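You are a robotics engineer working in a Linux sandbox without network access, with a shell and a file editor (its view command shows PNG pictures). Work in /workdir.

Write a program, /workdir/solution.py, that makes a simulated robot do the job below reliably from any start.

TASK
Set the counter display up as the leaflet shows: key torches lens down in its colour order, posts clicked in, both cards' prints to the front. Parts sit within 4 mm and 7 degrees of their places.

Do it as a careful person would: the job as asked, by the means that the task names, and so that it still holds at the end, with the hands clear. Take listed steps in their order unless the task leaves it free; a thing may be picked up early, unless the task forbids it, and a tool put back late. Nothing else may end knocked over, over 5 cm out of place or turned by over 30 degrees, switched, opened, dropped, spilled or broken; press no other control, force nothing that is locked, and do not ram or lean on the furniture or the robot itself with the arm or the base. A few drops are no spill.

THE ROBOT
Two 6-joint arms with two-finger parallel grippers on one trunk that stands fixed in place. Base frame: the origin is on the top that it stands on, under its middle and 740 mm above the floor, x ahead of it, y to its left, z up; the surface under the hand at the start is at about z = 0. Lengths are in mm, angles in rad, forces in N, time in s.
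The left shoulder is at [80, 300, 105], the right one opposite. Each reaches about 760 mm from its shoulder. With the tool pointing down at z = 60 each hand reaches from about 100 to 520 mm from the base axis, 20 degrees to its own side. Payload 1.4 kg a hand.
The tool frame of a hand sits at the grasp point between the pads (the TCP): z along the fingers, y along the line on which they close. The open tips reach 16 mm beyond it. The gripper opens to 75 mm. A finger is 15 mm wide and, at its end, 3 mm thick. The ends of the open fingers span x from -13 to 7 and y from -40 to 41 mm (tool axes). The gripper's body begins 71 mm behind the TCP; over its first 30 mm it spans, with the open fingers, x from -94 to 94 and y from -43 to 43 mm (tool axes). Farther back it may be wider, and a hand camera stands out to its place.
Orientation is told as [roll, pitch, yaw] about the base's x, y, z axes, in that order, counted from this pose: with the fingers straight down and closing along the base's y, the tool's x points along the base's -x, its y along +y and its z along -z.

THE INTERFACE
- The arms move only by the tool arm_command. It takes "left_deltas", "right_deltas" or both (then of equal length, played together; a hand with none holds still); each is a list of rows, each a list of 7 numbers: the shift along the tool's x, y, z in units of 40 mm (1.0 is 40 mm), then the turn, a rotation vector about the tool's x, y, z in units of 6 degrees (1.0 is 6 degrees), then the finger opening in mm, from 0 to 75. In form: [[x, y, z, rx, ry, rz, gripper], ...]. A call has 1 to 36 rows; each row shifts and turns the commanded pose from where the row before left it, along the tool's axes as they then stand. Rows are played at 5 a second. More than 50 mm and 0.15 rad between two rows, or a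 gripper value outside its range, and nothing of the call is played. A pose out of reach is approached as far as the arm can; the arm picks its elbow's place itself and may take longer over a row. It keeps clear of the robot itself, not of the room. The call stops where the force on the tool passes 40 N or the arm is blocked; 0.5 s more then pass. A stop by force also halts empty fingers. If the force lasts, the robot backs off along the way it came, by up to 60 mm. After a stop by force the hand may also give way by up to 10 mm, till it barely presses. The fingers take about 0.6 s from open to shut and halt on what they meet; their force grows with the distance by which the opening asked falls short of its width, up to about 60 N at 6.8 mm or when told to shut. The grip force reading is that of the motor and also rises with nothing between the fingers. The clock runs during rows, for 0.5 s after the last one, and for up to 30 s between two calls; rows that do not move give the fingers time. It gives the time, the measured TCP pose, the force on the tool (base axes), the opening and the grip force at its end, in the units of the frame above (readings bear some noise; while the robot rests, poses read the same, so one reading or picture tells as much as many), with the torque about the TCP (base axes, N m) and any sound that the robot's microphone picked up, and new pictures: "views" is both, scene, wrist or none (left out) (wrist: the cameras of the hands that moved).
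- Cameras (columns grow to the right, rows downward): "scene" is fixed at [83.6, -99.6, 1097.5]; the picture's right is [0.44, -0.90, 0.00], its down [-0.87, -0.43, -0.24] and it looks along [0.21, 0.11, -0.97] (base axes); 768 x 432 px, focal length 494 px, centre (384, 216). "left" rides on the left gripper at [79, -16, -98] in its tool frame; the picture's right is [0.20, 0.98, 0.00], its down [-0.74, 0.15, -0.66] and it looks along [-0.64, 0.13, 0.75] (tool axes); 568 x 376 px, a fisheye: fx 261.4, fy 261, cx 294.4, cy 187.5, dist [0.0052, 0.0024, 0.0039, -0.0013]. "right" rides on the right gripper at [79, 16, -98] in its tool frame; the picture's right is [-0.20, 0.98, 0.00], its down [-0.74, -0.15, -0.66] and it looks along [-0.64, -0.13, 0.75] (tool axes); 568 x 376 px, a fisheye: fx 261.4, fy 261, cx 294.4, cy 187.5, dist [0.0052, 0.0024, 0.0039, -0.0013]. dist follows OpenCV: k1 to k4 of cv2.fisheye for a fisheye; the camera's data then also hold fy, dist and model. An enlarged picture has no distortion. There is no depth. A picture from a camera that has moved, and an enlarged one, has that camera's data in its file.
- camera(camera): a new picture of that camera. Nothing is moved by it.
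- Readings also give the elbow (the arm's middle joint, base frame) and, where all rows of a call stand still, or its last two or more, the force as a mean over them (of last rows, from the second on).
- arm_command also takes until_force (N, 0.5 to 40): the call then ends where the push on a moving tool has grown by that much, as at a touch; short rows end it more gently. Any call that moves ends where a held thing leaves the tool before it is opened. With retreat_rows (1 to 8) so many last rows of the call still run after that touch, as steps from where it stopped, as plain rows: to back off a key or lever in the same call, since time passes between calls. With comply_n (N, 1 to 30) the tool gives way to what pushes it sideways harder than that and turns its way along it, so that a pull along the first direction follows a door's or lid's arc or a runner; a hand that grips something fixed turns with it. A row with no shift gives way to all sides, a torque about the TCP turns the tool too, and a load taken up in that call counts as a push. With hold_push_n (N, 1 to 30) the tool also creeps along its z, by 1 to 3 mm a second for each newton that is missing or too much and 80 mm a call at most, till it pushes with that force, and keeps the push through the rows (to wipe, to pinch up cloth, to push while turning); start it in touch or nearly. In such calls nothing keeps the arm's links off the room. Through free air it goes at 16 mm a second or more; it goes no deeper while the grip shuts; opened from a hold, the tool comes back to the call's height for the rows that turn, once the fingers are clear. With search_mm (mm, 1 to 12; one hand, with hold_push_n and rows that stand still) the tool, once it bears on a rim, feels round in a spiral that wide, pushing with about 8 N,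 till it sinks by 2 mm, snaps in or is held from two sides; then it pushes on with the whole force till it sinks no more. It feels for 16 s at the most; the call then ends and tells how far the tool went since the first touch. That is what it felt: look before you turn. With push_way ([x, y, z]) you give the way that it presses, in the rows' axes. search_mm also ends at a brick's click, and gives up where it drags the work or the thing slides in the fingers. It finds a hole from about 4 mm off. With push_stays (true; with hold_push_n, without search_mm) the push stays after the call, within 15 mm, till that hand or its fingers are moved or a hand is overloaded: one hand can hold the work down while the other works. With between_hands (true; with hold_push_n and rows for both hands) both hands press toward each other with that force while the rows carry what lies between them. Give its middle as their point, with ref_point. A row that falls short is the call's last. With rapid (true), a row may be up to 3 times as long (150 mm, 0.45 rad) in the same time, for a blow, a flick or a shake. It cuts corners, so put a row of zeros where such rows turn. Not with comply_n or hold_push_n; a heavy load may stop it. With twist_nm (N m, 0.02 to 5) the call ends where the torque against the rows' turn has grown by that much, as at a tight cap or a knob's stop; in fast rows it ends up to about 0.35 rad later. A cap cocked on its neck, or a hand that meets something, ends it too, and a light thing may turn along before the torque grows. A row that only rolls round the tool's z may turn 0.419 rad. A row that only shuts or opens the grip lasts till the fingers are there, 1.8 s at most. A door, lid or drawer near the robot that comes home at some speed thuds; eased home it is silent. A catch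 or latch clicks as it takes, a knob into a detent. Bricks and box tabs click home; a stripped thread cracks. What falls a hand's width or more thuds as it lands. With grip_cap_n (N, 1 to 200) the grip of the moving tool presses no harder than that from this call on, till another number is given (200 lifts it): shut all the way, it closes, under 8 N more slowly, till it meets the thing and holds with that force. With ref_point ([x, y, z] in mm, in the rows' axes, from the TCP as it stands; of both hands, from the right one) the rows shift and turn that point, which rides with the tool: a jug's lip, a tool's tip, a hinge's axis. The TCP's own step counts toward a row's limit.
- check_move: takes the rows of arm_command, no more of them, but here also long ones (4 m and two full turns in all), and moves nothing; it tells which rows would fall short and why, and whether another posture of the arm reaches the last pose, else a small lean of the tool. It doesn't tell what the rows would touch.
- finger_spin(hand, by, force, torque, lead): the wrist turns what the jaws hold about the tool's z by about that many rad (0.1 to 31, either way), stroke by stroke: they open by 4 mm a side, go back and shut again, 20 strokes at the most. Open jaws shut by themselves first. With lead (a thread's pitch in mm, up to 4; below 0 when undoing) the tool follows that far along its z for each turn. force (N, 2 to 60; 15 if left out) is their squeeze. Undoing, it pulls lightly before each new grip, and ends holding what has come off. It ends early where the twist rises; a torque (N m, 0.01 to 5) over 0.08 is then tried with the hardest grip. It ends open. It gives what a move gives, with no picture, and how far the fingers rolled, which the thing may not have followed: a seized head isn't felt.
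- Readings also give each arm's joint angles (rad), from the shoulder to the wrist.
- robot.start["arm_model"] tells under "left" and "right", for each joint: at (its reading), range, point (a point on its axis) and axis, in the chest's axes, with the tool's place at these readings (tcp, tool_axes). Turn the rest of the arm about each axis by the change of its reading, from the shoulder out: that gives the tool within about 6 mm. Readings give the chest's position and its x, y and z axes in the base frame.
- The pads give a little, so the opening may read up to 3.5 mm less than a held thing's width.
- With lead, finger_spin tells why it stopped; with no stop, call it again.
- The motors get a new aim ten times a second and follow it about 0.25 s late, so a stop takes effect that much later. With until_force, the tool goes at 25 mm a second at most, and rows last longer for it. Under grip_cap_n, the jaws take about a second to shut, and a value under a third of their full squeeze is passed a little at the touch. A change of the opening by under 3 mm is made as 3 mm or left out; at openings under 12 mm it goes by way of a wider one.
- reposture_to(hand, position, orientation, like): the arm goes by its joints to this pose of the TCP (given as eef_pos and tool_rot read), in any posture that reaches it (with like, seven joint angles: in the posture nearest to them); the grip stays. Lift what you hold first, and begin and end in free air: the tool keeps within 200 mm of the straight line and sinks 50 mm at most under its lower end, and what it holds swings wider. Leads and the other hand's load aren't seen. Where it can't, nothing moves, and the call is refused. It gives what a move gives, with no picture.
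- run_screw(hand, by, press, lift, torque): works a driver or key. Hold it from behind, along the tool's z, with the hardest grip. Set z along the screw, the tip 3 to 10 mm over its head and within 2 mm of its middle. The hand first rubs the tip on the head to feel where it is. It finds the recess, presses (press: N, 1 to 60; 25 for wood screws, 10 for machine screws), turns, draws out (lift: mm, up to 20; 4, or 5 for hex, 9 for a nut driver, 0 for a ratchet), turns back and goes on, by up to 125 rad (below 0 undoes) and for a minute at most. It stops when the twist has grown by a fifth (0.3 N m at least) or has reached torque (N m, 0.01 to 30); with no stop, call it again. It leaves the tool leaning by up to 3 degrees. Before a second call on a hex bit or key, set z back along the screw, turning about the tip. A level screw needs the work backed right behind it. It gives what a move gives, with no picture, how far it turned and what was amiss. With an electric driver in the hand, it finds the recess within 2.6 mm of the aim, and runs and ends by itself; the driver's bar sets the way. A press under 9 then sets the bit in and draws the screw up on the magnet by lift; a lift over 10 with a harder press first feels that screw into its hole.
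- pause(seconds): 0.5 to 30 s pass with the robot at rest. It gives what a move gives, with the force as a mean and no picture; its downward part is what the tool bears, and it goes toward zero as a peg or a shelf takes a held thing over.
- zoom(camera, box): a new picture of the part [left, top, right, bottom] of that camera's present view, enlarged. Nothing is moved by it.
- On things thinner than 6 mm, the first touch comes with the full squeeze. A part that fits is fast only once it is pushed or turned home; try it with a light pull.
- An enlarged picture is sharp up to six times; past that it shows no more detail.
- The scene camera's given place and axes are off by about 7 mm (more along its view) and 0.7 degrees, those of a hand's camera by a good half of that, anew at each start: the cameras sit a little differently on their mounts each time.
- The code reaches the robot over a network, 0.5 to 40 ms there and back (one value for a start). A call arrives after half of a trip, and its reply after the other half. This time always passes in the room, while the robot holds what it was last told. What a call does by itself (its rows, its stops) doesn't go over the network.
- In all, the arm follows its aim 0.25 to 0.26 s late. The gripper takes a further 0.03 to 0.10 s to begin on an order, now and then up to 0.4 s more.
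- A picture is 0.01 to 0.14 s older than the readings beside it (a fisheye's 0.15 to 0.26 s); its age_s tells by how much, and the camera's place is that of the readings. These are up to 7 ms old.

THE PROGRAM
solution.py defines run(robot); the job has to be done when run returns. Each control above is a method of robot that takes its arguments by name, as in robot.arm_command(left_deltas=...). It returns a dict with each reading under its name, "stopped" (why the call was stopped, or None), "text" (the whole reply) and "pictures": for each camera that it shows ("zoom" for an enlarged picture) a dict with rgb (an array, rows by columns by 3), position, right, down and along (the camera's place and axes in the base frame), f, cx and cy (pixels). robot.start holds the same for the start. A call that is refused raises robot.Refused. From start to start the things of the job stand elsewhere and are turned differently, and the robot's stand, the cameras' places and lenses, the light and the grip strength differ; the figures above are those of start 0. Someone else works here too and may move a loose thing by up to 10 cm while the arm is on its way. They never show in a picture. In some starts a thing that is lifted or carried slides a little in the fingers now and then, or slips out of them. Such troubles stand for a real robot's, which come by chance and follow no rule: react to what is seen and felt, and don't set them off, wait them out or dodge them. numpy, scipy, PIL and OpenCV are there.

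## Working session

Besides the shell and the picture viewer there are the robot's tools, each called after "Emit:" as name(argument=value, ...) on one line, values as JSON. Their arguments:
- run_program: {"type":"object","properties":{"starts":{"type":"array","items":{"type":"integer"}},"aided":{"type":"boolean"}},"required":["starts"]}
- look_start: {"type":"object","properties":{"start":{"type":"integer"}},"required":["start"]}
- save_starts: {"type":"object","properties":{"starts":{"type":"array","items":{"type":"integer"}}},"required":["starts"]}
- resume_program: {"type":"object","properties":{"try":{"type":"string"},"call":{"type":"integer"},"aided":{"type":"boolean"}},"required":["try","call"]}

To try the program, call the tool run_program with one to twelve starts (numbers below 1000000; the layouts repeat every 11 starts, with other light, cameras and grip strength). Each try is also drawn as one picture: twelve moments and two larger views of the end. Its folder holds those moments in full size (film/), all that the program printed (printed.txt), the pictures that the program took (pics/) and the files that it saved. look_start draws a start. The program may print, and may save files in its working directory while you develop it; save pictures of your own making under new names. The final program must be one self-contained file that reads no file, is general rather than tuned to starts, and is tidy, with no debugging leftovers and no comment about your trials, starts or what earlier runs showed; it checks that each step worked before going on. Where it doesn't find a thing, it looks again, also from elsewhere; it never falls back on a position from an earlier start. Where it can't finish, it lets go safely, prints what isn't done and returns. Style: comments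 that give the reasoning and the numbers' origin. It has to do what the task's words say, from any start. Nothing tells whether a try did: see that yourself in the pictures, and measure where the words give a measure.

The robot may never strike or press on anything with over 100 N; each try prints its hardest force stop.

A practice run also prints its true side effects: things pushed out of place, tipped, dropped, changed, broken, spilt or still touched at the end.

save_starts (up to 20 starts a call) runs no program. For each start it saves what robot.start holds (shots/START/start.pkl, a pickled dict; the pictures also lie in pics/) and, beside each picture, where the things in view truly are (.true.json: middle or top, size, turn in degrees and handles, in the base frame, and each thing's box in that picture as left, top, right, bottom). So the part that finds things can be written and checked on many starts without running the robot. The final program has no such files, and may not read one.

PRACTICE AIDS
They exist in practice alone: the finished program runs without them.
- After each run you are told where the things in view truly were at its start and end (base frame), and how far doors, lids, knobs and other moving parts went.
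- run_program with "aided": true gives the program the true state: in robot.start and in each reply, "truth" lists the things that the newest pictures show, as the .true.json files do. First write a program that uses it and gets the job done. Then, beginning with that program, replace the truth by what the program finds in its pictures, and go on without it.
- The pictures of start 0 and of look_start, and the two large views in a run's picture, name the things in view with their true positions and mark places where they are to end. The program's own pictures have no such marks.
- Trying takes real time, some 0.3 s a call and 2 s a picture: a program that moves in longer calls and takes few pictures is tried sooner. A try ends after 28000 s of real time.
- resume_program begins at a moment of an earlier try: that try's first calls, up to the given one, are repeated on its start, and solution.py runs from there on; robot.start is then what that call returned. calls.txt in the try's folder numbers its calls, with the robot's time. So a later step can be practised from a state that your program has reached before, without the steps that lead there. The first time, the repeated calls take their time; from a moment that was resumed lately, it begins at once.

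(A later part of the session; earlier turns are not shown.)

View /workdir/dev/v.png

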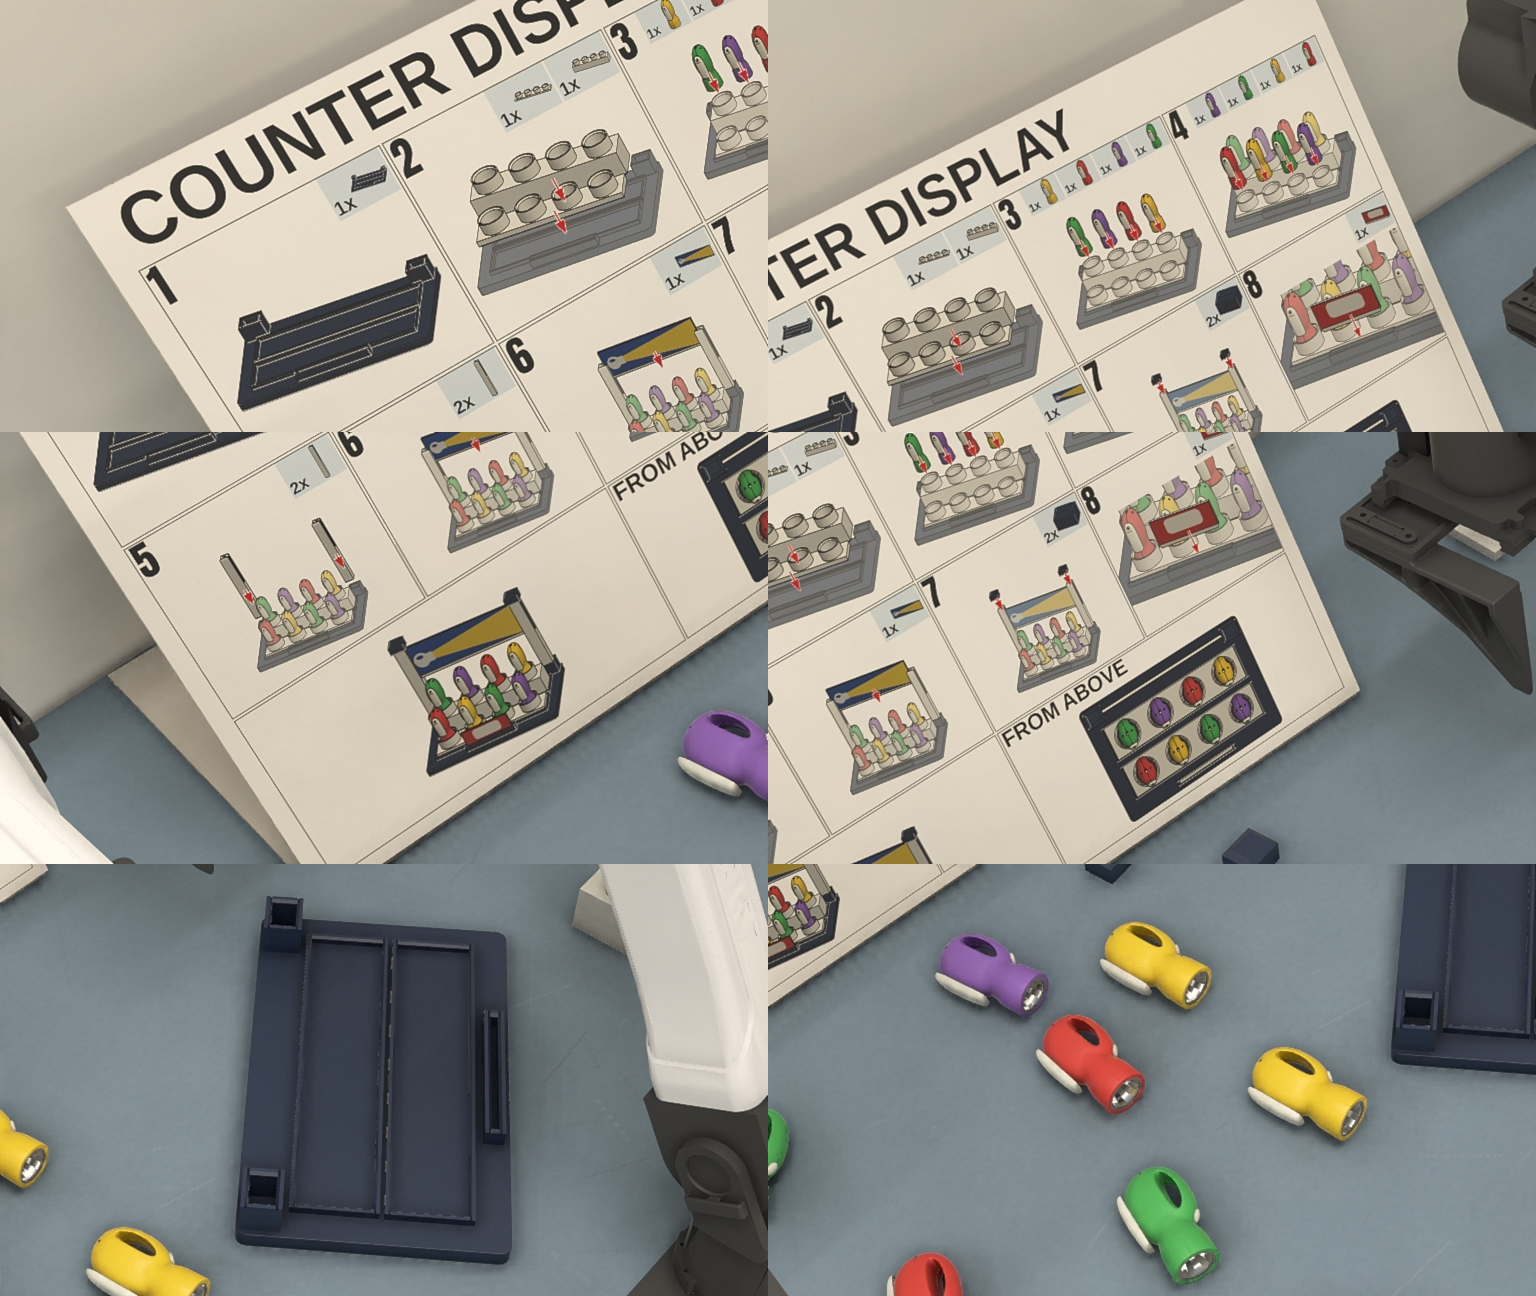

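View /workdir/runs/003_start3/film.png

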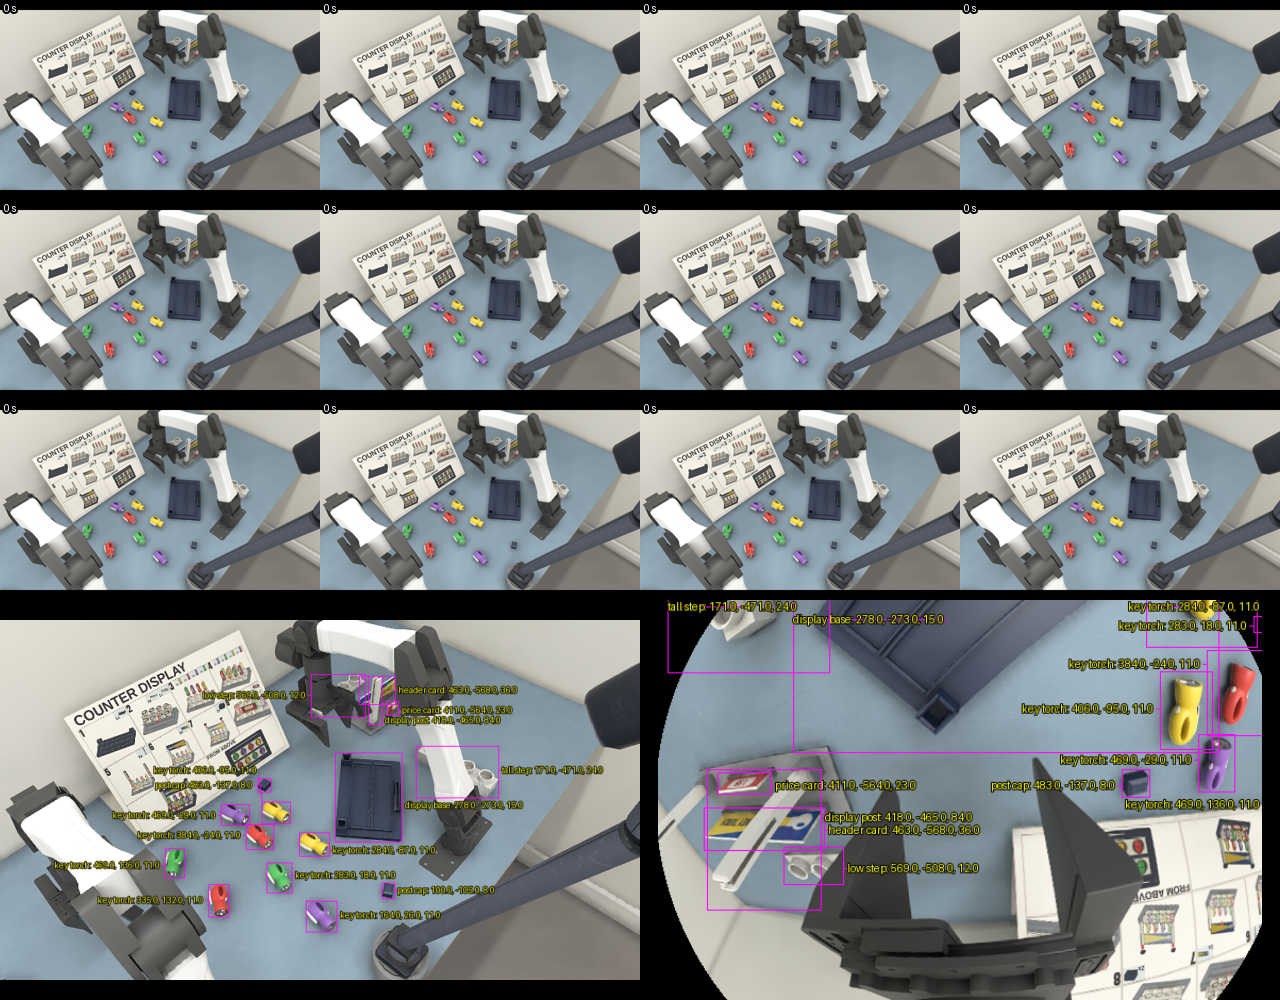

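```bash
cd /workdir
cat > solution.py <<'E'
import cv2, numpy as np, os, sys, time, pickle
from scipy.spatial.transform import Rotation as Rot
R0=np.diag([-1.,1,-1])
def pose(r,h):
    T=np.eye(4); T[:3,:3]=Rot.from_euler('xyz',r[h+'_tool_rot']).as_matrix()@R0; T[:3,3]=r[h+'_eef_pos']; return T
def mk(p,rpy):
    T=np.eye(4); T[:3,:3]=Rot.from_euler('xyz',rpy,degrees=True).as_matrix()@R0; T[:3,3]=p; return T
def rows(A,B,g,step=40,ang=.12):
    rv=Rot.from_matrix(A[:3,:3].T@B[:3,:3]).as_rotvec(); d=B[:3,3]-A[:3,3]
    n=int(max(1,np.ceil(np.linalg.norm(d)/step),np.ceil(np.linalg.norm(rv)/ang)))
    out=[];R=A[:3,:3]
    for i in range(n):
        out.append([*(R.T@d/n/40),*(np.degrees(rv/n)/6),g]); R=R@Rot.from_rotvec(rv/n).as_matrix()
    return [[float(v) for v in r] for r in out]
def run(robot):
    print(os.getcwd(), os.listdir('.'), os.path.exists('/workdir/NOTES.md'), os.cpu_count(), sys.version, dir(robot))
    r=robot.start
    C={h:pose(r,h) for h in ('left','right')}
    def show(r,h):
        T=pose(r,h); E=np.linalg.inv(C[h])@T
        print(r['time'],r['stopped'],'pos',r[h+'_eef_pos'],'err',np.round(T[:3,3]-C[h][:3,3],1),np.round(Rot.from_matrix(T[:3,:3]@C[h][:3,:3].T).as_rotvec(degrees=True),2),'F',r[h+'_contact_force'],r[h+'_joint angles'])
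    def go(h,B,g=75,**k):
        t=time.time()
        r=robot.arm_command(**{h+'_deltas':rows(C[h],B,g)},**k); C[h]=B; show(r,h); print('   real',time.time()-t); return r
    def z(cam,box):
        t=time.time()
        r=robot.zoom(camera=cam,box=box); p=r['pictures']['zoom']; print({k:v for k,v in p.items() if k!='rgb'},p['rgb'].shape,time.time()-t)
    h='right'
    r=go(h,mk([307,-297,250],[0,0,0])); print(r['text']); print(r.keys())
    r=go(h,C[h]); r=go(h,C[h])
    r=go(h,mk([380,-370,220],[0,0,0]),views='wrist'); print(r['text'])
    z('right',[184,40,384,172])
    z('right',[84,0,484,265])
    z('right',[0,0,568,376])
    for i in range(5):
        B=C[h].copy(); B[1,3]+=1; go(h,B)
    for i in range(5):
        B=C[h].copy(); B[1,3]-=1; go(h,B)
    for i in range(5):
        B=C[h].copy(); B[2,3]+=1; go(h,B)
    for i in range(5):
        B=C[h].copy(); B[2,3]-=1; go(h,B)
    r=go(h,mk([380,-84,150],[0,0,0]))
    r=go(h,mk([400,-84,70],[0,0,0]),views='wrist')
    z('right',[84,0,484,265])
    r=go(h,C[h],g=0); r=go(h,C[h],g=0,views='wrist')
    r=go(h,mk([260,-347,150],[0,0,0]))
    r=go(h,mk([230,-347,80],[0,0,0]),views='both')
    z('right',[134,0,434,200])
    print(robot.check_move(right_deltas=rows(C[h],mk([230,-347,80],[0,60,0]),75))['text'])
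E
```

```text
(no output)
```

Emit:
run_program(starts=[0], aided=true)

```text
start 0: the program ran to its end; ended at 27 s after 36 calls; force stops 0; side effects: cd post0 is still touched; picture: runs/004_start0/film.png
truly, at the start (base frame, mm): display base middle [355.0, -84.0, 15.0], turned 93.0 degrees; low step middle [602.0, -240.0, 12.0], turned 94.0 degrees; key torch middle [373.0, 182.0, 11.0], turned 66.0 degrees; key torch middle [186.0, 28.0, 11.0], turned 61.0 degrees; key torch middle [480.0, 201.0, 11.0], turned 98.0 degrees; key torch middle [259.0, 244.0, 11.0], turned 87.0 degrees; tall step middle [206.0, -347.0, 24.0], turned -81.0 degrees; key torch middle [262.0, 103.0, 11.0], turned 89.0 degrees; key torch middle [394.0, 289.0, 11.0], turned 69.0 degrees; key torch middle [233.0, 332.0, 11.0], turned 88.0 degrees; key torch middle [408.0, 95.0, 11.0], turned 95.0 degrees; post cap middle [479.0, -34.0, 8.0], turned -23.0 degrees; post cap middle [181.0, 134.0, 8.0], turned -72.0 degrees; header card middle [466.0, -356.0, 36.0], turned -82.0 degrees; price card middle [415.0, -363.0, 23.0], turned -82.0 degrees; display post middle [401.0, -264.0, 84.0], turned -82.0 degrees
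truly, at the end (base frame, mm): display base middle [351.0, -104.0, 15.0], turned 88.0 degrees; low step middle [602.0, -240.0, 12.0], turned 94.0 degrees; key torch middle [373.0, 182.0, 11.0], turned 66.0 degrees; key torch middle [186.0, 28.0, 11.0], turned 61.0 degrees; key torch middle [480.0, 201.0, 11.0], turned 98.0 degrees; key torch middle [259.0, 244.0, 11.0], turned 87.0 degrees; tall step middle [206.0, -347.0, 24.0], turned -81.0 degrees; key torch middle [262.0, 103.0, 11.0], turned 89.0 degrees; key torch middle [394.0, 289.0, 11.0], turned 69.0 degrees; key torch middle [233.0, 332.0, 11.0], turned 88.0 degrees; key torch middle [408.0, 95.0, 11.0], turned 95.0 degrees; post cap middle [479.0, -34.0, 8.0], turned -23.0 degrees; post cap middle [181.0, 134.0, 8.0], turned -72.0 degrees; header card middle [453.0, -454.0, 36.0], turned -89.0 degrees; price card middle [359.0, -272.0, 2.0], turned 105.0 degrees; display post middle [396.0, -349.0, 84.0], turned -89.0 degrees
os [379.6, -369.8, 151.3] err [ -0.4   0.2 -71.7] [ 0.17  0.11 -0.11] F [0.5, -0.3, 0.5] [-0.192, 0.396, 0.0, 1.243, 1.503, 1.567, -0.19]
   real 0.6209392547607422
16.9 None pos [378.2, -369.5, 148.8] err [ -1.8   0.5 -73.2] [ 0.29  0.46 -0.12] F [0.0, 0.6, 0.4] [-0.192, 0.396, 0.0, 1.255, 1.499, 1.567, -0.19]
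   real 0.4791545867919922
17.6 None pos [378.8, -369.1, 147.2] err [ -1.2   0.9 -73.8] [ 0.29  0.46 -0.  ] F [0.4, 1.0, 1.1] [-0.19, 0.396, 0.0, 1.26, 1.494, 1.567, -0.19]
   real 0.4965996742248535
18.4 None pos [378.7, -369.1, 147.2] err [ -1.3   0.9 -72.8] [ 0.29  0.46 -0.  ] F [0.9, -0.1, 1.3] [-0.19, 0.396, 0.0, 1.26, 1.494, 1.567, -0.19]
   real 0.5265016555786133
20.5 None pos [374.0, -93.1, 80.7] err [ -6.   -9.1 -69.3] [-0.97  0.98 -0.51] F [-5.4, -5.0, -0.1] [0.525, 0.59, 0.0, 1.237, 1.339, 1.578, 0.534]
   real 2.773751974105835
21.6 None pos [394.1, -83.8, 27.1] err [ -5.9   0.2 -42.9] [0.92 0.18 0.46] F [-2.6, -2.4, 12.6] [0.515, 0.679, 0.0, 1.304, 1.152, 1.555, 0.504]
   real 2.5828990936279297
{'position': array([316.4, -69.8, 125. ]), 'right': array([0.193 , 0.9811, 0.0151]), 'down': array([ 0.7418, -0.1559,  0.6522]), 'along': array([ 0.6423, -0.1146, -0.7579]), 'f': 229.0, 'cx': 308.6, 'cy': 376.3, 'age_s': 0.207} (568, 568, 3) 0.7043249607086182
23.0 None pos [395.9, -74.7, 26.1] err [ -4.1   9.3 -43.9] [2.81 0.12 0.23] F [-2.0, 0.3, 10.4] [0.52, 0.688, 0.0, 1.295, 1.136, 1.527, 0.517]
   real 2.0111048221588135
23.7 None pos [395.9, -74.7, 26.1] err [ -4.1   9.3 -43.9] [2.81 0.12 0.23] F [-1.9, 0.3, 11.2] [0.52, 0.688, 0.0, 1.295, 1.136, 1.527, 0.517]
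   real 1.716984748840332
25.9 None pos [287.0, -349.6, 90.5] err [ 27.   -2.6 -59.5] [-0.31 -8.08 -1.22] F [0.1, -2.8, 10.2] [-0.197, -0.108, 0.0, 2.049, 1.059, 1.55, -0.175]
   real 3.7995729446411133
26.8 None pos [340.9, -370.6, 65.8] err [110.9 -23.6 -14.2] [ -4.64 -28.51  -2.75] F [0.4, -5.8, 29.9] [-0.232, -0.197, 0.0, 2.274, 0.56, 1.55, -0.176]
   real 2.3734967708587646
{'position': array([ 227.8, -343.2,  112.4]), 'right': array([0.2425, 0.9696, 0.033 ]), 'down': array([ 0.3248, -0.1132,  0.939 ]), 'along': array([ 0.9141, -0.2169, -0.3424]), 'f': 350.9, 'cx': 309.9, 'cy': 455.7, 'age_s': 0.195} (568, 568, 3) 0.7283051013946533
right hand would fall short: row 9 (row 9: joint 4 at its end (1 is at the shoulder); short by 1.0 mm and 0.052 rad; no clear posture reaches the last pose from here; it does with the tool turned by [0.087, -0.192, -0.157] rad about the base axes)
```

```bash
cd /workdir; cut -c1-330 runs/004_start0/printed.txt | grep -v '^   real' | head -90; ls runs/004_start0/pics
```

```text
/workdir/runs/004_start0 ['.link', 'solution.py', 'printed.txt', 'pics'] True 2 3.13.15 (main, Aug  5 2026, 12:25:43) [GCC 15.3.0] ['Refused', '__class__', '__delattr__', '__dict__', '__dir__', '__doc__', '__eq__', '__firstlineno__', '__format__', '__ge__', '__getattr__', '__getattribute__', '__getstate__', '__gt__', '__hash__',
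1.0 None pos [307.5, -295.3, 176.2] err [  0.5   1.7 -73.8] [ 0.52  0.4  -0.  ] F [0.1, -1.1, 1.5] [0.012, 0.096, 0.0, 1.522, 1.529, 1.562, 0.01]
time: 1.0
left_eef_pos: [396.4, 295.6, 118.7]
left_tool_rot: [-0.009, 0.025, 0.0]
left_contact_force: [0.4, 0.0, 1.1]
left_wrist_torque: [0.01, 0.0, -0.04]
left_gripper_width: 75.0
left_finger_force: 0.1
left_joint angles: [0.007, 0.449, 0.0, 1.302, 1.414, 1.562, 0.007]
left_elbow: [194.0, 299.2, 342.9]
right_eef_pos: [307.5, -295.3, 176.2]
right_tool_rot: [0.009, 0.007, 0.0]
right_contact_force: [0.1, -1.1, 1.5]
right_wrist_torque: [-0.03, 0.03, 0.03]
right_gripper_width: 75.0
right_finger_force: 0.2
right_joint angles: [0.012, 0.096, 0.0, 1.522, 1.529, 1.562, 0.01]
right_elbow: [106.1, -299.1, 368.0]
right hand out of reach, approached as far as the arm can: row 2 (row 2: joint 4 at its end (1 is at the shoulder); short by 11.0 mm and 0.0 rad)
right joints allow a turn about the tool's z of: [2.094, -2.094]
chest position: [-0.0, -0.1, 104.9]
chest axes: [[1.0, 0.0, 0.0], [0.0, 1.0, 0.0], [0.0, 0.0, 1.0]]
dict_keys(['stopped', 'text', 'time', 'left_eef_pos', 'left_tool_rot', 'left_contact_force', 'left_wrist_torque', 'left_gripper_width', 'left_finger_force', 'left_joint angles', 'left_elbow', 'right_eef_pos', 'right_tool_rot', 'right_contact_force', 'right_wrist_torque', 'right_gripper_width', 'right_finger_force', 'right_joint 
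1.7 None pos [307.5, -295.7, 176.2] err [  0.5   1.3 -73.8] [ 0.4  0.4 -0. ] F [-0.7, 0.6, -0.3] [0.01, 0.098, 0.0, 1.522, 1.529, 1.564, 0.01]
2.4 None pos [307.5, -295.7, 176.2] err [  0.5   1.3 -73.8] [ 0.4  0.4 -0. ] F [0.3, -0.5, -0.4] [0.01, 0.098, 0.0, 1.52, 1.529, 1.564, 0.01]
3.6 None pos [379.8, -365.5, 147.2] err [ -0.2   4.5 -72.8] [ 0.29  0.06 -0.  ] F [-5.1, 0.8, -1.9] [-0.18, 0.393, 0.0, 1.265, 1.487, 1.567, -0.18]
time: 3.6
left_eef_pos: [396.4, 295.6, 118.7]
left_tool_rot: [-0.009, 0.025, 0.0]
left_contact_force: [-0.4, -0.8, 0.8]
left_wrist_torque: [-0.02, 0.02, 0.02]
left_gripper_width: 75.0
left_finger_force: 0.0
left_joint angles: [0.007, 0.449, 0.0, 1.302, 1.414, 1.562, 0.007]
left_elbow: [194.0, 299.2, 342.9]
right_eef_pos: [379.8, -365.5, 147.2]
right_tool_rot: [0.005, 0.001, 0.0]
right_contact_force: [-5.1, 0.8, -1.9]
right_wrist_torque: [-0.02, -0.04, 0.02]
right_gripper_width: 75.0
right_finger_force: 0.0
right_joint angles: [-0.18, 0.393, 0.0, 1.265, 1.487, 1.567, -0.18]
right_elbow: [178.9, -322.0, 348.9]
right joints allow a turn about the tool's z of: [2.269, -1.92]
chest position: [-0.0, -0.1, 104.9]
chest axes: [[1.0, 0.0, 0.0], [0.0, 1.0, 0.0], [0.0, 0.0, 1.0]]
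{'position': array([ 302.4, -349.9,  245. ]), 'right': array([0.2034, 0.9791, 0.0034]), 'down': array([ 0.7394, -0.1559,  0.655 ]), 'along': array([ 0.6418, -0.1307, -0.7556]), 'f': 624.9, 'cx': 316.7, 'cy': 514.5, 'age_s': 0.209} (568, 568, 3) 0.7402806282043457
{'position': array([ 302.2, -350.7,  245.1]), 'right': array([0.2058, 0.9785, 0.0036]), 'down': array([ 0.738 , -0.1577,  0.6561]), 'along': array([ 0.6427, -0.1324, -0.7546]), 'f': 229.0, 'cx': 308.6, 'cy': 376.3, 'age_s': 0.202} (568, 568, 3) 0.8349969387054443
{'position': array([ 302.2, -350.9,  245. ]), 'right': array([0.2059, 0.9785, 0.0035]), 'down': array([ 0.7371, -0.1575,  0.6571]), 'along': array([ 0.6436, -0.1327, -0.7538]), 'f': 132.4, 'cx': 283.8, 'cy': 283.8, 'age_s': 0.209} (568, 568, 3) 0.6143598556518555
4.5 None pos [379.9, -366.5, 147.2] err [ -0.1   2.5 -72.8] [ 0.23 -0.   -0.17] F [-1.8, 0.4, -1.5] [-0.183, 0.393, 0.0, 1.265, 1.485, 1.567, -0.18]
5.2 None pos [380.0, -366.6, 147.3] err [  0.    1.4 -72.7] [ 0.23 -0.   -0.17] F [-2.4, 1.1, -1.5] [-0.183, 0.393, 0.0, 1.265, 1.485, 1.567, -0.18]
5.9 None pos [380.2, -366.1, 147.3] err [  0.2   0.9 -72.7] [ 0.23 -0.   -0.06] F [0.0, 0.6, 0.7] [-0.182, 0.391, 0.0, 1.265, 1.485, 1.567, -0.18]
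6.6 None pos [380.2, -365.3, 147.7] err [  0.2   0.7 -72.3] [ 0.17 -0.11  0.  ] F [1.0, -0.3, 0.9] [-0.18, 0.391, 0.0, 1.265, 1.484, 1.567, -0.18]
7.3 None pos [380.1, -364.9, 147.6] err [  0.1   0.1 -72.4] [0.17 0.   0.  ] F [0.5, 0.6, 1.2] [-0.178, 0.391, 0.0, 1.265, 1.485, 1.567, -0.178]
8.1 None pos [380.1, -366.4, 147.4] err [  0.1  -0.4 -72.6] [ 0.17 -0.11 -0.11] F [2.6, -0.5, 1.7] [-0.182, 0.391, 0.0, 1.265, 1.484, 1.567, -0.18]
8.9 None pos [379.6, -366.6, 147.1] err [ -0.4   0.4 -72.9] [ 0.17  0.11 -0.17] F [-4.5, 1.0, -3.3] [-0.183, 0.393, 0.0, 1.265, 1.487, 1.567, -0.18]
9.6 None pos [379.6, -367.2, 146.9] err [ -0.4   0.8 -73.1] [ 0.17  0.11 -0.17] F [-2.0, 0.8, -1.6] [-0.185, 0.393, 0.0, 1.265, 1.485, 1.567, -0.182]
10.4 None pos [379.4, -368.4, 146.9] err [ -0.6   0.6 -73.1] [ 0.17  0.11 -0.17] F [-3.8, 1.9, -1.0] [-0.188, 0.393, 0.0, 1.265, 1.485, 1.567, -0.185]
11.1 None pos [379.5, -368.9, 147.1] err [ -0.5   1.1 -72.9] [ 0.17  0.11 -0.17] F [-0.8, -0.3, 0.3] [-0.19, 0.393, 0.0, 1.264, 1.485, 1.567, -0.187]
11.8 None pos [378.6, -369.5, 147.6] err [ -1.4   0.5 -73.4] [ 0.17  0.17 -0.17] F [-1.6, 0.0, -1.1] [-0.19, 0.393, 0.0, 1.264, 1.489, 1.567, -0.188]
12.6 None pos [379.6, -369.5, 149.0] err [ -0.4   0.5 -73. ] [ 0.17  0.11 -0.17] F [-2.2, 1.2, -1.0] [-0.19, 0.394, 0.0, 1.255, 1.494, 1.567, -0.188]
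13.3 None pos [379.5, -369.6, 149.7] err [ -0.5   0.4 -73.3] [ 0.17 -0.   -0.17] F [-1.8, 0.5, -2.4] [-0.192, 0.394, 0.0, 1.253, 1.496, 1.567, -0.188]
14.0 None pos [379.6, -369.4, 149.5] err [ -0.4   0.6 -74.5] [ 0.17  0.11 -0.11] F [-1.9, 0.8, -1.0] [-0.19, 0.394, 0.0, 1.253, 1.496, 1.567, -0.188]
14.7 None pos [379.7, -369.4, 152.1] err [ -0.3   0.6 -72.9] [ 0.23 -0.11 -0.11] F [0.7, -0.4, 0.5] [-0.19, 0.396, 0.0, 1.241, 1.504, 1.567, -0.188]
15.5 None pos [380.0, -369.3, 151.7] err [  0.    0.7 -72.3] [ 0.23 -0.11 -0.11] F [2.8, -0.9, 1.4] [-0.19, 0.396, 0.0, 1.241, 1.503, 1.567, -0.188]
16.2 None pos [379.6, -369.8, 151.3] err [ -0.4   0.2 -71.7] [ 0.17  0.11 -0.11] F [0.5, -0.3, 0.5] [-0.192, 0.396, 0.0, 1.243, 1.503, 1.567, -0.19]
16.9 None pos [378.2, -369.5, 148.8] err [ -1.8   0.5 -73.2] [ 0.29  0.46 -0.12] F [0.0, 0.6, 0.4] [-0.192, 0.396, 0.0, 1.255, 1.499, 1.567, -0.19]
17.6 None pos [378.8, -369.1, 147.2] err [ -1.2   0.9 -73.8] [ 0.29  0.46 -0.  ] F [0.4, 1.0, 1.1] [-0.19, 0.396, 0.0, 1.26, 1.494, 1.567, -0.19]
18.4 None pos [378.7, -369.1, 147.2] err [ -1.3   0.9 -72.8] [ 0.29  0.46 -0.  ] F [0.9, -0.1, 1.3] [-0.19, 0.396, 0.0, 1.26, 1.494, 1.567, -0.19]
20.5 None pos [374.0, -93.1, 80.7] err [ -6.   -9.1 -69.3] [-0.97  0.98 -0.51] F [-5.4, -5.0, -0.1] [0.525, 0.59, 0.0, 1.237, 1.339, 1.578, 0.534]
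21.6 None pos [394.1, -83.8, 27.1] err [ -5.9   0.2 -42.9] [0.92 0.18 0.46] F [-2.6, -2.4, 12.6] [0.515, 0.679, 0.0, 1.304, 1.152, 1.555, 0.504]
{'position': array([316.4, -69.8, 125. ]), 'right': array([0.193 , 0.9811, 0.0151]), 'down': array([ 0.7418, -0.1559,  0.6522]), 'along': array([ 0.6423, -0.1146, -0.7579]), 'f': 229.0, 'cx': 308.6, 'cy': 376.3, 'age_s': 0.207} (568, 568, 3) 0.7043249607086182
23.0 None pos [395.9, -74.7, 26.1] err [ -4.1   9.3 -43.9] [2.81 0.12 0.23] F [-2.0, 0.3, 10.4] [0.52, 0.688, 0.0, 1.295, 1.136, 1.527, 0.517]
23.7 None pos [395.9, -74.7, 26.1] err [ -4.1   9.3 -43.9] [2.81 0.12 0.23] F [-1.9, 0.3, 11.2] [0.52, 0.688, 0.0, 1.295, 1.136, 1.527, 0.517]
25.9 None pos [287.0, -349.6, 90.5] err [ 27.   -2.6 -59.5] [-0.31 -8.08 -1.22] F [0.1, -2.8, 10.2] [-0.197, -0.108, 0.0, 2.049, 1.059, 1.55, -0.175]
26.8 None pos [340.9, -370.6, 65.8] err [110.9 -23.6 -14.2] [ -4.64 -28.51  -2.75] F [0.4, -5.8, 29.9] [-0.232, -0.197, 0.0, 2.274, 0.56, 1.55, -0.176]
{'position': array([ 227.8, -343.2,  112.4]), 'right': array([0.2425, 0.9696, 0.033 ]), 'down': array([ 0.3248, -0.1132,  0.939 ]), 'along': array([ 0.9141, -0.2169, -0.3424]), 'f': 350.9, 'cx': 309.9, 'cy': 455.7, 'age_s': 0.195} (568, 568, 3) 0.7283051013946533
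right hand would fall short: row 9 (row 9: joint 4 at its end (1 is at the shoulder); short by 1.0 mm and 0.052 rad; no clear posture reaches the last pose from here; it does with the tool turned by [0.087, -0.192, -0.157] rad about the base axes)
000_left.json
000_left.png
000_right.json
000_right.png
000_scene.json
000_scene.png
004_right.json
004_right.png
005_zoom.json
005_zoom.png
006_zoom.json
006_zoom.png
007_zoom.json
007_zoom.png
033_right.json
033_right.png
034_zoom.json
034_zoom.png
036_right.json
036_right.png
039_right.json
039_right.png
039_scene.json
039_scene.png
040_zoom.json
040_zoom.png
```

```bash
cd /workdir; cat > dev/tile.py <<'E'
import sys,cv2,numpy as np
def tile(files,cols=3,out='/workdir/dev/v.png',w=None,label=True):
    ims=[cv2.imread(f) if isinstance(f,str) else f for f in files]
    if w: ims=[cv2.resize(i,(w,int(i.shape[0]*w/i.shape[1])),interpolation=cv2.INTER_AREA if w<i.shape[1] else cv2.INTER_CUBIC) for i in ims]
    W=max(i.shape[1] for i in ims);H=max(i.shape[0] for i in ims)
    rows=(len(ims)+cols-1)//cols
    M=np.zeros((rows*H,cols*W,3),np.uint8)
    for k,i in enumerate(ims):
        y,x=k//cols*H,k%cols*W
        M[y:y+i.shape[0],x:x+i.shape[1]]=i
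        if label and isinstance(files[k],str): cv2.putText(M,files[k].split('/')[-1][:-4],(x+4,y+16),0,.5,(0,0,255),1)
    cv2.imwrite(out,M)
if __name__=='__main__':
    tile(sys.argv[3:],int(sys.argv[1]),w=int(sys.argv[2]))
E
cd runs/004_start0/pics; python3 /workdir/dev/tile.py 3 0 004_right.png 005_zoom.png 006_zoom.png 036_right.png 034_zoom.png 040_zoom.png
```

```text
(no output)
```

View /workdir/dev/v.png

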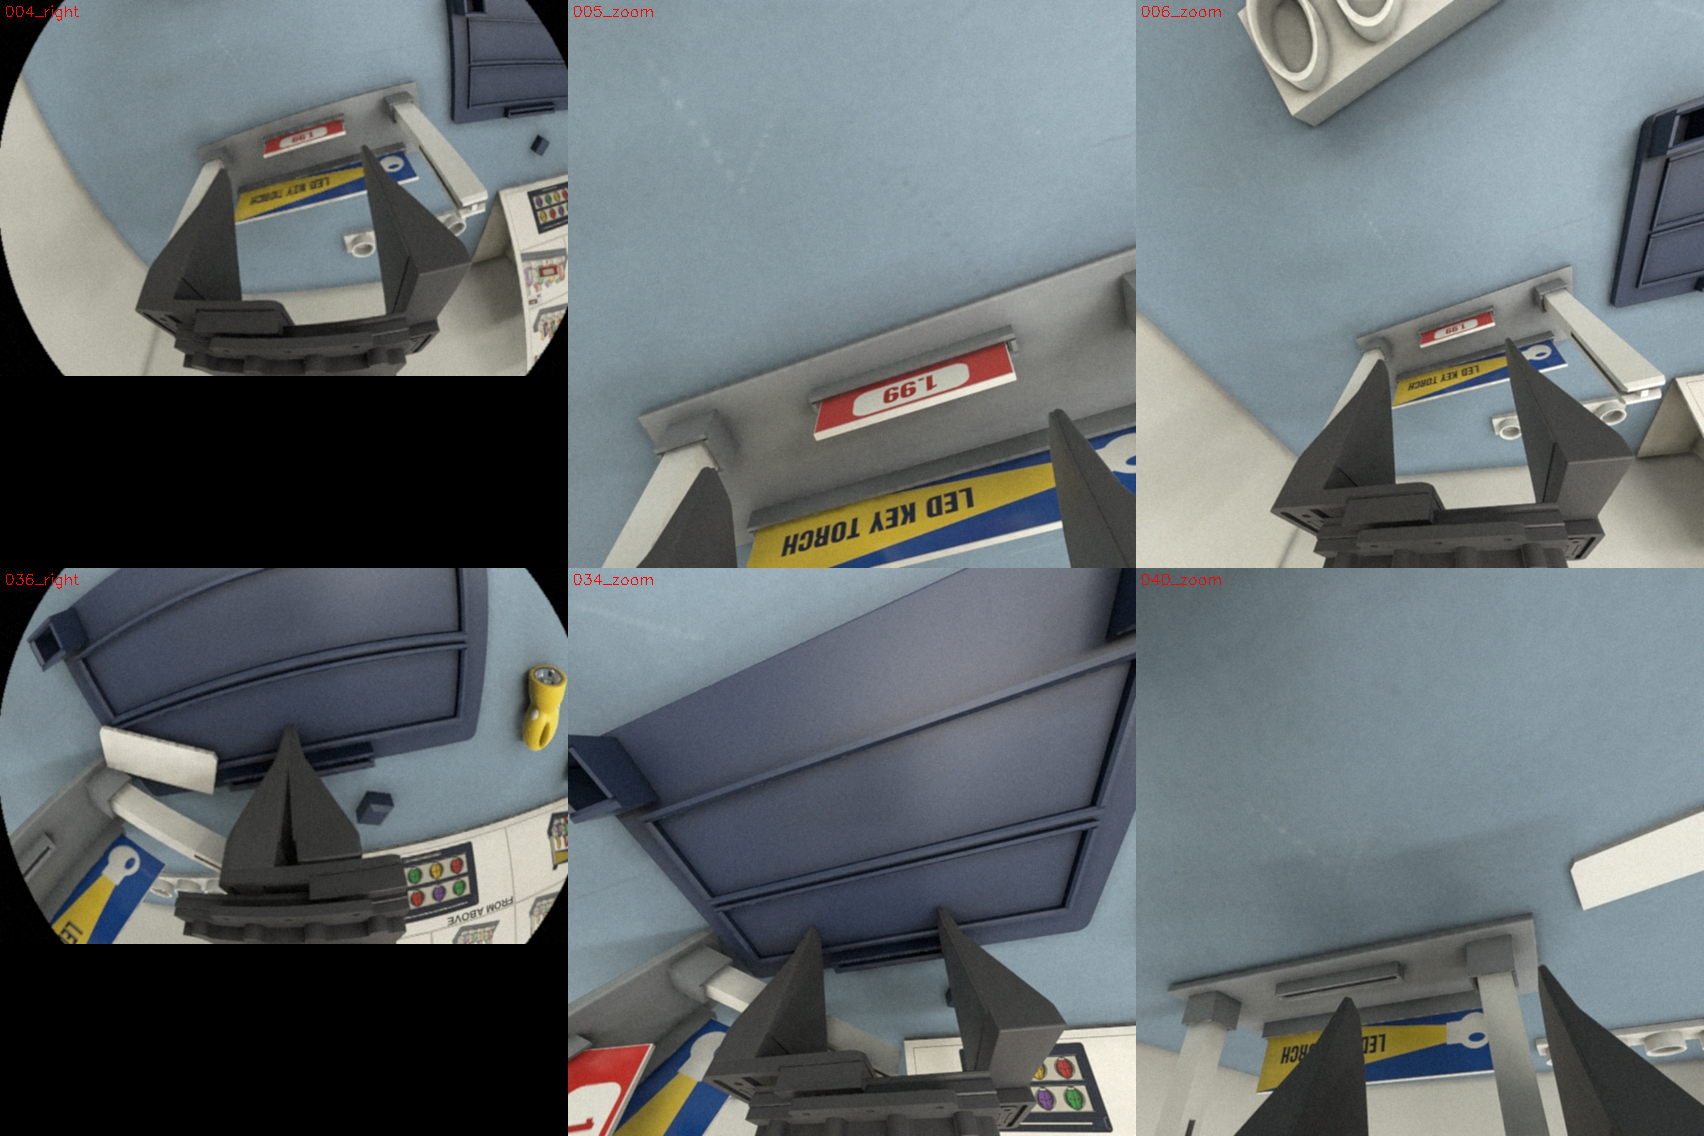

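```bash
cd /workdir; cat > dev/k0.py <<'E'
import pickle,numpy as np
from scipy.spatial.transform import Rotation as Rot
np.set_printoptions(precision=2,suppress=True,linewidth=200)
for s in (0,2,9):
  d=pickle.load(open(f'shots/{s}/start.pkl','rb'))
  for h in('left','right'):
    m=d['arm_model'][h]
    at=np.array(m['at']);P=np.array(m['point'])+d['chest position'];A=np.array(m['axis'])
    T=np.eye(4);T[:3,:3]=np.array(m['tool_axes']).T;T[:3,3]=np.array(m['tcp'])+d['chest position']
    # bring to home: q=[0,0,0,pi/2,pi/2,pi/2,0]
    q=np.array([0,0,0,np.pi/2,np.pi/2,np.pi/2,0])
    M=np.eye(4);out=[]
    for i in range(7):
        if i==2: continue
        out.append((M[:3,:3]@P[i]+M[:3,3],M[:3,:3]@A[i]))
        R=Rot.from_rotvec(A[i]/np.linalg.norm(A[i])*(q[i]-at[i])).as_matrix()
        X=np.eye(4);X[:3,:3]=R;X[:3,3]=P[i]-R@P[i];M=M@X
    print(s,h,m['range'])
    for o in out: print('   ',o[0],np.round(o[1],4).tolist())
    print(np.round(M@T,4).tolist())
E
python3 dev/k0.py
```

```text
0 left [[-2.58309, 3.01942], [-1.53589, 2.05949], [0.0, 0.0], [0.03491, 3.05433], [-1.53589, 1.53589], [0.03491, 3.10669], [-2.05949, 2.05949]]
    [ 60.  299.9  64. ] [0.0, 0.0, -1.0]
    [ 80.   299.85 104.9 ] [-0.0, 1.0, 0.0]
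    [ 80.01 299.88 368.92] [-0.0, 1.0, 0.0]
    [324.92 299.83 428.95] [-0.0, 1.0, 0.0]
    [364.49 299.9  354.97] [1.0, 0.0, -0.0001]
    [325.01 299.89 319.62] [0.0, 0.0, 1.0]
[[-1.0, -0.0, -0.0, 280.9189], [-0.0001, 1.0, -0.0, 299.9007], [0.0, -0.0, -1.0, 188.6343], [0.0, 0.0, 0.0, 1.0]]
0 right [[-2.58309, 3.01942], [-1.53589, 2.05949], [0.0, 0.0], [0.03491, 3.05433], [-1.53589, 1.53589], [0.03491, 3.10669], [-2.05949, 2.05949]]
    [  60.  -300.1   64. ] [0.0, 0.0, 1.0]
    [  80.   -300.04  104.9 ] [-0.0001, 1.0, 0.0]
    [  79.96 -300.1   368.92] [-0.0001, 1.0, 0.0]
    [ 325.05 -300.07  428.93] [-0.0001, 1.0, -0.0]
    [ 364.53 -300.03  355.  ] [-1.0, -0.0001, 0.0]
    [ 325.04 -300.11  319.61] [0.0, -0.0, -1.0]
[[-1.0001, 0.0, 0.0, 281.0032], [0.0, 1.0, -0.0, -300.1019], [-0.0, 0.0, -1.0, 188.6263], [0.0, 0.0, 0.0, 1.0]]
2 left [[-2.58309, 3.01942], [-1.53589, 2.05949], [0.0, 0.0], [0.03491, 3.05433], [-1.53589, 1.53589], [0.03491, 3.10669], [-2.05949, 2.05949]]
    [ 60.1 299.9  64.2] [0.0, 0.0, -1.0]
    [ 80.1  299.83 105.1 ] [0.0, 1.0, 0.0]
    [ 80.13 299.87 369.13] [0.0, 1.0, 0.0]
    [325.12 299.9  429.18] [0.0, 1.0, 0.0]
    [364.58 299.95 355.14] [1.0, -0.0, 0.0001]
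    [325.09 299.89 319.87] [-0.0001, 0.0, 1.0]
[[-1.0, 0.0, 0.0001, 281.1245], [-0.0, 1.0, -0.0, 299.9116], [-0.0001, 0.0001, -1.0, 188.8502], [0.0, 0.0, 0.0, 1.0]]
2 right [[-2.58309, 3.01942], [-1.53589, 2.05949], [0.0, 0.0], [0.03491, 3.05433], [-1.53589, 1.53589], [0.03491, 3.10669], [-2.05949, 2.05949]]
    [  60.1 -300.1   64.2] [0.0, 0.0, 1.0]
    [  80.09 -300.13  105.1 ] [0.0, 1.0, 0.0]
    [  80.07 -300.1   369.07] [0.0, 1.0, 0.0]
    [ 325.11 -300.12  429.13] [0.0, 1.0, 0.0]
    [ 364.59 -300.1   355.15] [-1.0, 0.0, 0.0001]
    [ 325.11 -300.09  319.81] [0.0, 0.0001, -1.0]
[[-1.0, 0.0001, 0.0, 281.0498], [0.0, 1.0, 0.0001, -300.1197], [0.0, 0.0001, -1.0, 188.8128], [0.0, 0.0, 0.0, 1.0]]
9 left [[-2.58309, 3.01942], [-1.53589, 2.05949], [0.0, 0.0], [0.03491, 3.05433], [-1.53589, 1.53589], [0.03491, 3.10669], [-2.05949, 2.05949]]
    [ 59.9 300.   64.2] [0.0, 0.0, -1.0]
    [ 79.89 300.03 105.1 ] [-0.0, 1.0, 0.0]
    [ 79.85 300.   369.15] [-0.0, 1.0, 0.0]
    [324.89 299.94 429.15] [-0.0, 1.0, 0.0]
    [364.36 299.97 355.13] [1.0, -0.0, 0.0]
    [324.88 299.99 319.83] [-0.0001, -0.0, 1.0]
[[-1.0, 0.0, 0.0001, 280.8292], [0.0001, 1.0, 0.0, 300.0483], [-0.0001, 0.0, -1.0, 188.7787], [0.0, 0.0, 0.0, 1.0]]
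9 right [[-2.58309, 3.01942], [-1.53589, 2.05949], [0.0, 0.0], [0.03491, 3.05433], [-1.53589, 1.53589], [0.03491, 3.10669], [-2.05949, 2.05949]]
    [  59.9 -300.    64.2] [0.0, 0.0, 1.0]
    [  79.9  -299.93  105.1 ] [-0.0, 1.0, 0.0]
    [  79.89 -299.99  369.09] [-0.0, 1.0, 0.0]
    [ 324.88 -299.92  429.13] [-0.0, 1.0, -0.0]
    [ 364.41 -299.96  355.18] [-1.0, -0.0, -0.0001]
    [ 324.87 -299.94  319.9 ] [0.0001, -0.0001, -1.0]
[[-1.0, -0.0, 0.0001, 280.8821], [-0.0001, 1.0, -0.0001, -299.9711], [-0.0001, -0.0001, -1.0, 188.8723], [0.0, 0.0, 0.0, 1.0]]
```

```bash
cd /workdir; mkdir -p src; cat > dev/kin.py <<'E'
import numpy as np
from scipy.spatial.transform import Rotation as Rot
R0=np.diag([-1.,1,-1])
AX={'left':np.array([60.,300,0]),'right':np.array([60.,-300,0])}
LO=np.array([-2.58,-1.535,.035,-1.535,-1.535,-2.059]);HI=np.array([2.58,2.059,3.054,1.535,1.535,2.059])
def Rz(a): c,s=np.cos(a),np.sin(a); return np.array([[c,-s,0],[s,c,0],[0,0,1.]])
def Ry(a): c,s=np.cos(a),np.sin(a); return np.array([[c,0,s],[0,1,0],[-s,0,c]])
def Rx(a): c,s=np.cos(a),np.sin(a); return np.array([[1,0,0],[0,c,-s],[0,s,c]])
def ik(h,T):
    R=T[:3,:3];W=T[:3,3]-166.3*R[:,2]-44*R[:,0]-AX[h]
    q1=np.arctan2(W[1],W[0]); M=Rz(-q1)@R@R0
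    q5=np.arcsin(np.clip(-M[1,2],-1,1)); ph=np.arctan2(M[0,2],M[2,2]); q6=np.arctan2(M[1,0],M[1,1])
    r=np.hypot(W[0],W[1])+74*np.sin(ph)-20; z=W[2]+74*np.cos(ph)-105
    L1,L2=264,np.hypot(245,60); d=np.hypot(r,z)
    if d>=L1+L2-.5 or d<30: return None
    q2=np.arctan2(r,z)-np.arccos((L1*L1+d*d-L2*L2)/(2*L1*d))
    q3=np.pi-np.arccos((L1*L1+L2*L2-d*d)/(2*L1*L2))+np.arctan2(60,245)
    return np.array([q1,q2,q3,ph-q2-q3+np.pi,q5,q6])
def ok(h,T,m=0.03):
    q=ik(h,T); return q is not None and (q>LO+m).all() and (q<HI-m).all() and q[2]>.5
def mk(p,R): T=np.eye(4);T[:3,:3]=R@R0;T[:3,3]=p;return T
if __name__=='__main__':
    print(ik('left',mk([396.4, 295.8, 118.7],Ry(.025)@Rx(-.007))))
    for yaw in (0,90):
      print('yaw',yaw)
      for z in (12,40,70,100,140,170,200,240,280):
        s=''
        for r in range(100,760,50):
            v=[p for p in range(-120,90,2) if ok('right',mk([60+r,-300,z],Ry(np.radians(p))@Rz(np.radians(yaw))))]
            s+='%d:%s '%(r,('[%d,%d]'%(v[0],v[-1]) if v else '-'))
        print(z,s)
E
python3 dev/kin.py
```

```text
[-0.00789468  0.44905833  1.3024266   1.4150517  -0.00719713  0.00789242]
yaw 0
12 100:[-38,72] 150:[-48,58] 200:[-50,46] 250:[-56,36] 300:[-64,28] 350:[-76,20] 400:[-80,12] 450:[-84,2] 500:[-88,-10] 550:[-92,-20] 600:[-98,-32] 650:[-106,-44] 700:[-118,-56] 750:[-112,-74] 
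40 100:[-40,62] 150:[-50,48] 200:[-60,40] 250:[-62,30] 300:[-68,24] 350:[-82,16] 400:[-84,8] 450:[-86,0] 500:[-90,-12] 550:[-94,-22] 600:[-100,-34] 650:[-108,-46] 700:[-120,-58] 750:[-116,-76] 
70 100:[-44,48] 150:[-54,38] 200:[-66,30] 250:[-68,24] 300:[-74,18] 350:[-86,12] 400:[-88,4] 450:[-90,-4] 500:[-94,-14] 550:[-98,-26] 600:[-102,-36] 650:[-110,-48] 700:[-120,-60] 750:[-118,-76] 
100 100:[-48,26] 150:[-58,26] 200:[-70,22] 250:[-76,18] 300:[-80,12] 350:[-92,6] 400:[-92,0] 450:[-94,-8] 500:[-98,-18] 550:[-100,-28] 600:[-106,-40] 650:[-112,-50] 700:[-120,-62] 750:[-120,-78] 
140 100:[-50,0] 150:[-64,8] 200:[-74,8] 250:[-86,8] 300:[-88,4] 350:[-98,0] 400:[-98,-6] 450:[-100,-14] 500:[-102,-22] 550:[-106,-34] 600:[-110,-44] 650:[-116,-54] 700:[-120,-66] 750:[-120,-82] 
170 100:[-50,-16] 150:[-68,-4] 200:[-78,0] 250:[-94,0] 300:[-94,-2] 350:[-104,-6] 400:[-104,-12] 450:[-104,-18] 500:[-106,-26] 550:[-108,-36] 600:[-112,-46] 650:[-118,-58] 700:[-120,-70] 750:[-120,-86] 
200 100:[-50,-26] 150:[-74,-14] 200:[-84,-10] 250:[-100,-8] 300:[-102,-10] 350:[-108,-12] 400:[-108,-16] 450:[-108,-22] 500:[-110,-32] 550:[-112,-40] 600:[-116,-50] 650:[-120,-60] 700:[-120,-72] 750:[-120,-90] 
240 100:[-50,-38] 150:[-74,-26] 200:[-92,-20] 250:[-110,-18] 300:[-112,-18] 350:[-116,-20] 400:[-114,-24] 450:[-114,-30] 500:[-114,-38] 550:[-118,-46] 600:[-120,-56] 650:[-120,-66] 700:[-120,-78] 750:[-120,-96] 
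280 100:[-50,-46] 150:[-74,-36] 200:[-100,-30] 250:[-120,-28] 300:[-120,-26] 350:[-120,-28] 400:[-120,-32] 450:[-118,-36] 500:[-120,-46] 550:[-120,-54] 600:[-120,-62] 650:[-120,-72] 700:[-120,-84] 750:[-120,-104] 
yaw 90
12 100:[-118,64] 150:[-98,52] 200:[-42,44] 250:[-46,36] 300:[-56,30] 350:[-70,24] 400:[-74,16] 450:[-78,10] 500:[-84,0] 550:[-88,-10] 600:[-96,-22] 650:[-106,-34] 700:[-116,-48] 750:[-98,-68] 
40 100:[-118,50] 150:[-98,44] 200:[-50,36] 250:[-52,30] 300:[-60,26] 350:[-74,20] 400:[-78,12] 450:[-82,6] 500:[-86,-2] 550:[-92,-12] 600:[-98,-24] 650:[-108,-36] 700:[-120,-50] 750:[-102,-68] 
70 100:[-118,32] 150:[-98,32] 200:[-58,28] 250:[-60,24] 300:[-66,20] 350:[-80,14] 400:[-82,8] 450:[-86,2] 500:[-90,-4] 550:[-94,-16] 600:[-100,-26] 650:[-110,-38] 700:[-120,-50] 750:[-106,-68] 
100 100:[-118,12] 150:[-98,18] 200:[-68,18] 250:[-66,16] 300:[-70,14] 350:[-84,10] 400:[-86,4] 450:[-88,-2] 500:[-92,-8] 550:[-98,-18] 600:[-104,-30] 650:[-112,-40] 700:[-120,-54] 750:[-108,-70] 
140 100:[-118,-14] 150:[-64,2] 200:[-74,6] 250:[-76,6] 300:[-78,6] 350:[-92,2] 400:[-92,-2] 450:[-94,-6] 500:[-98,-14] 550:[-102,-22] 600:[-108,-34] 650:[-116,-44] 700:[-120,-56] 750:[-112,-74] 
170 100:- 150:[-60,-10] 200:[-78,-2] 250:[-82,0] 300:[-86,0] 350:[-96,-4] 400:[-96,-6] 450:[-98,-12] 500:[-102,-18] 550:[-106,-26] 600:[-110,-36] 650:[-118,-48] 700:[-120,-60] 750:[-112,-78] 
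200 100:- 150:[-58,-20] 200:[-82,-10] 250:[-90,-8] 300:[-92,-8] 350:[-102,-8] 400:[-102,-12] 450:[-102,-16] 500:[-104,-22] 550:[-108,-30] 600:[-114,-40] 650:[-120,-52] 700:[-120,-64] 750:[-112,-82] 
240 100:- 150:[-54,-32] 200:[-90,-22] 250:[-98,-16] 300:[-104,-16] 350:[-108,-16] 400:[-108,-18] 450:[-108,-22] 500:[-110,-28] 550:[-114,-36] 600:[-118,-46] 650:[-120,-56] 700:[-120,-68] 750:[-112,-90] 
280 100:- 150:- 200:[-100,-30] 250:[-108,-26] 300:[-116,-24] 350:[-114,-24] 400:[-114,-26] 450:[-114,-28] 500:[-116,-34] 550:[-118,-44] 600:[-120,-52] 650:[-120,-62] 700:[-120,-74] 750:- 
```

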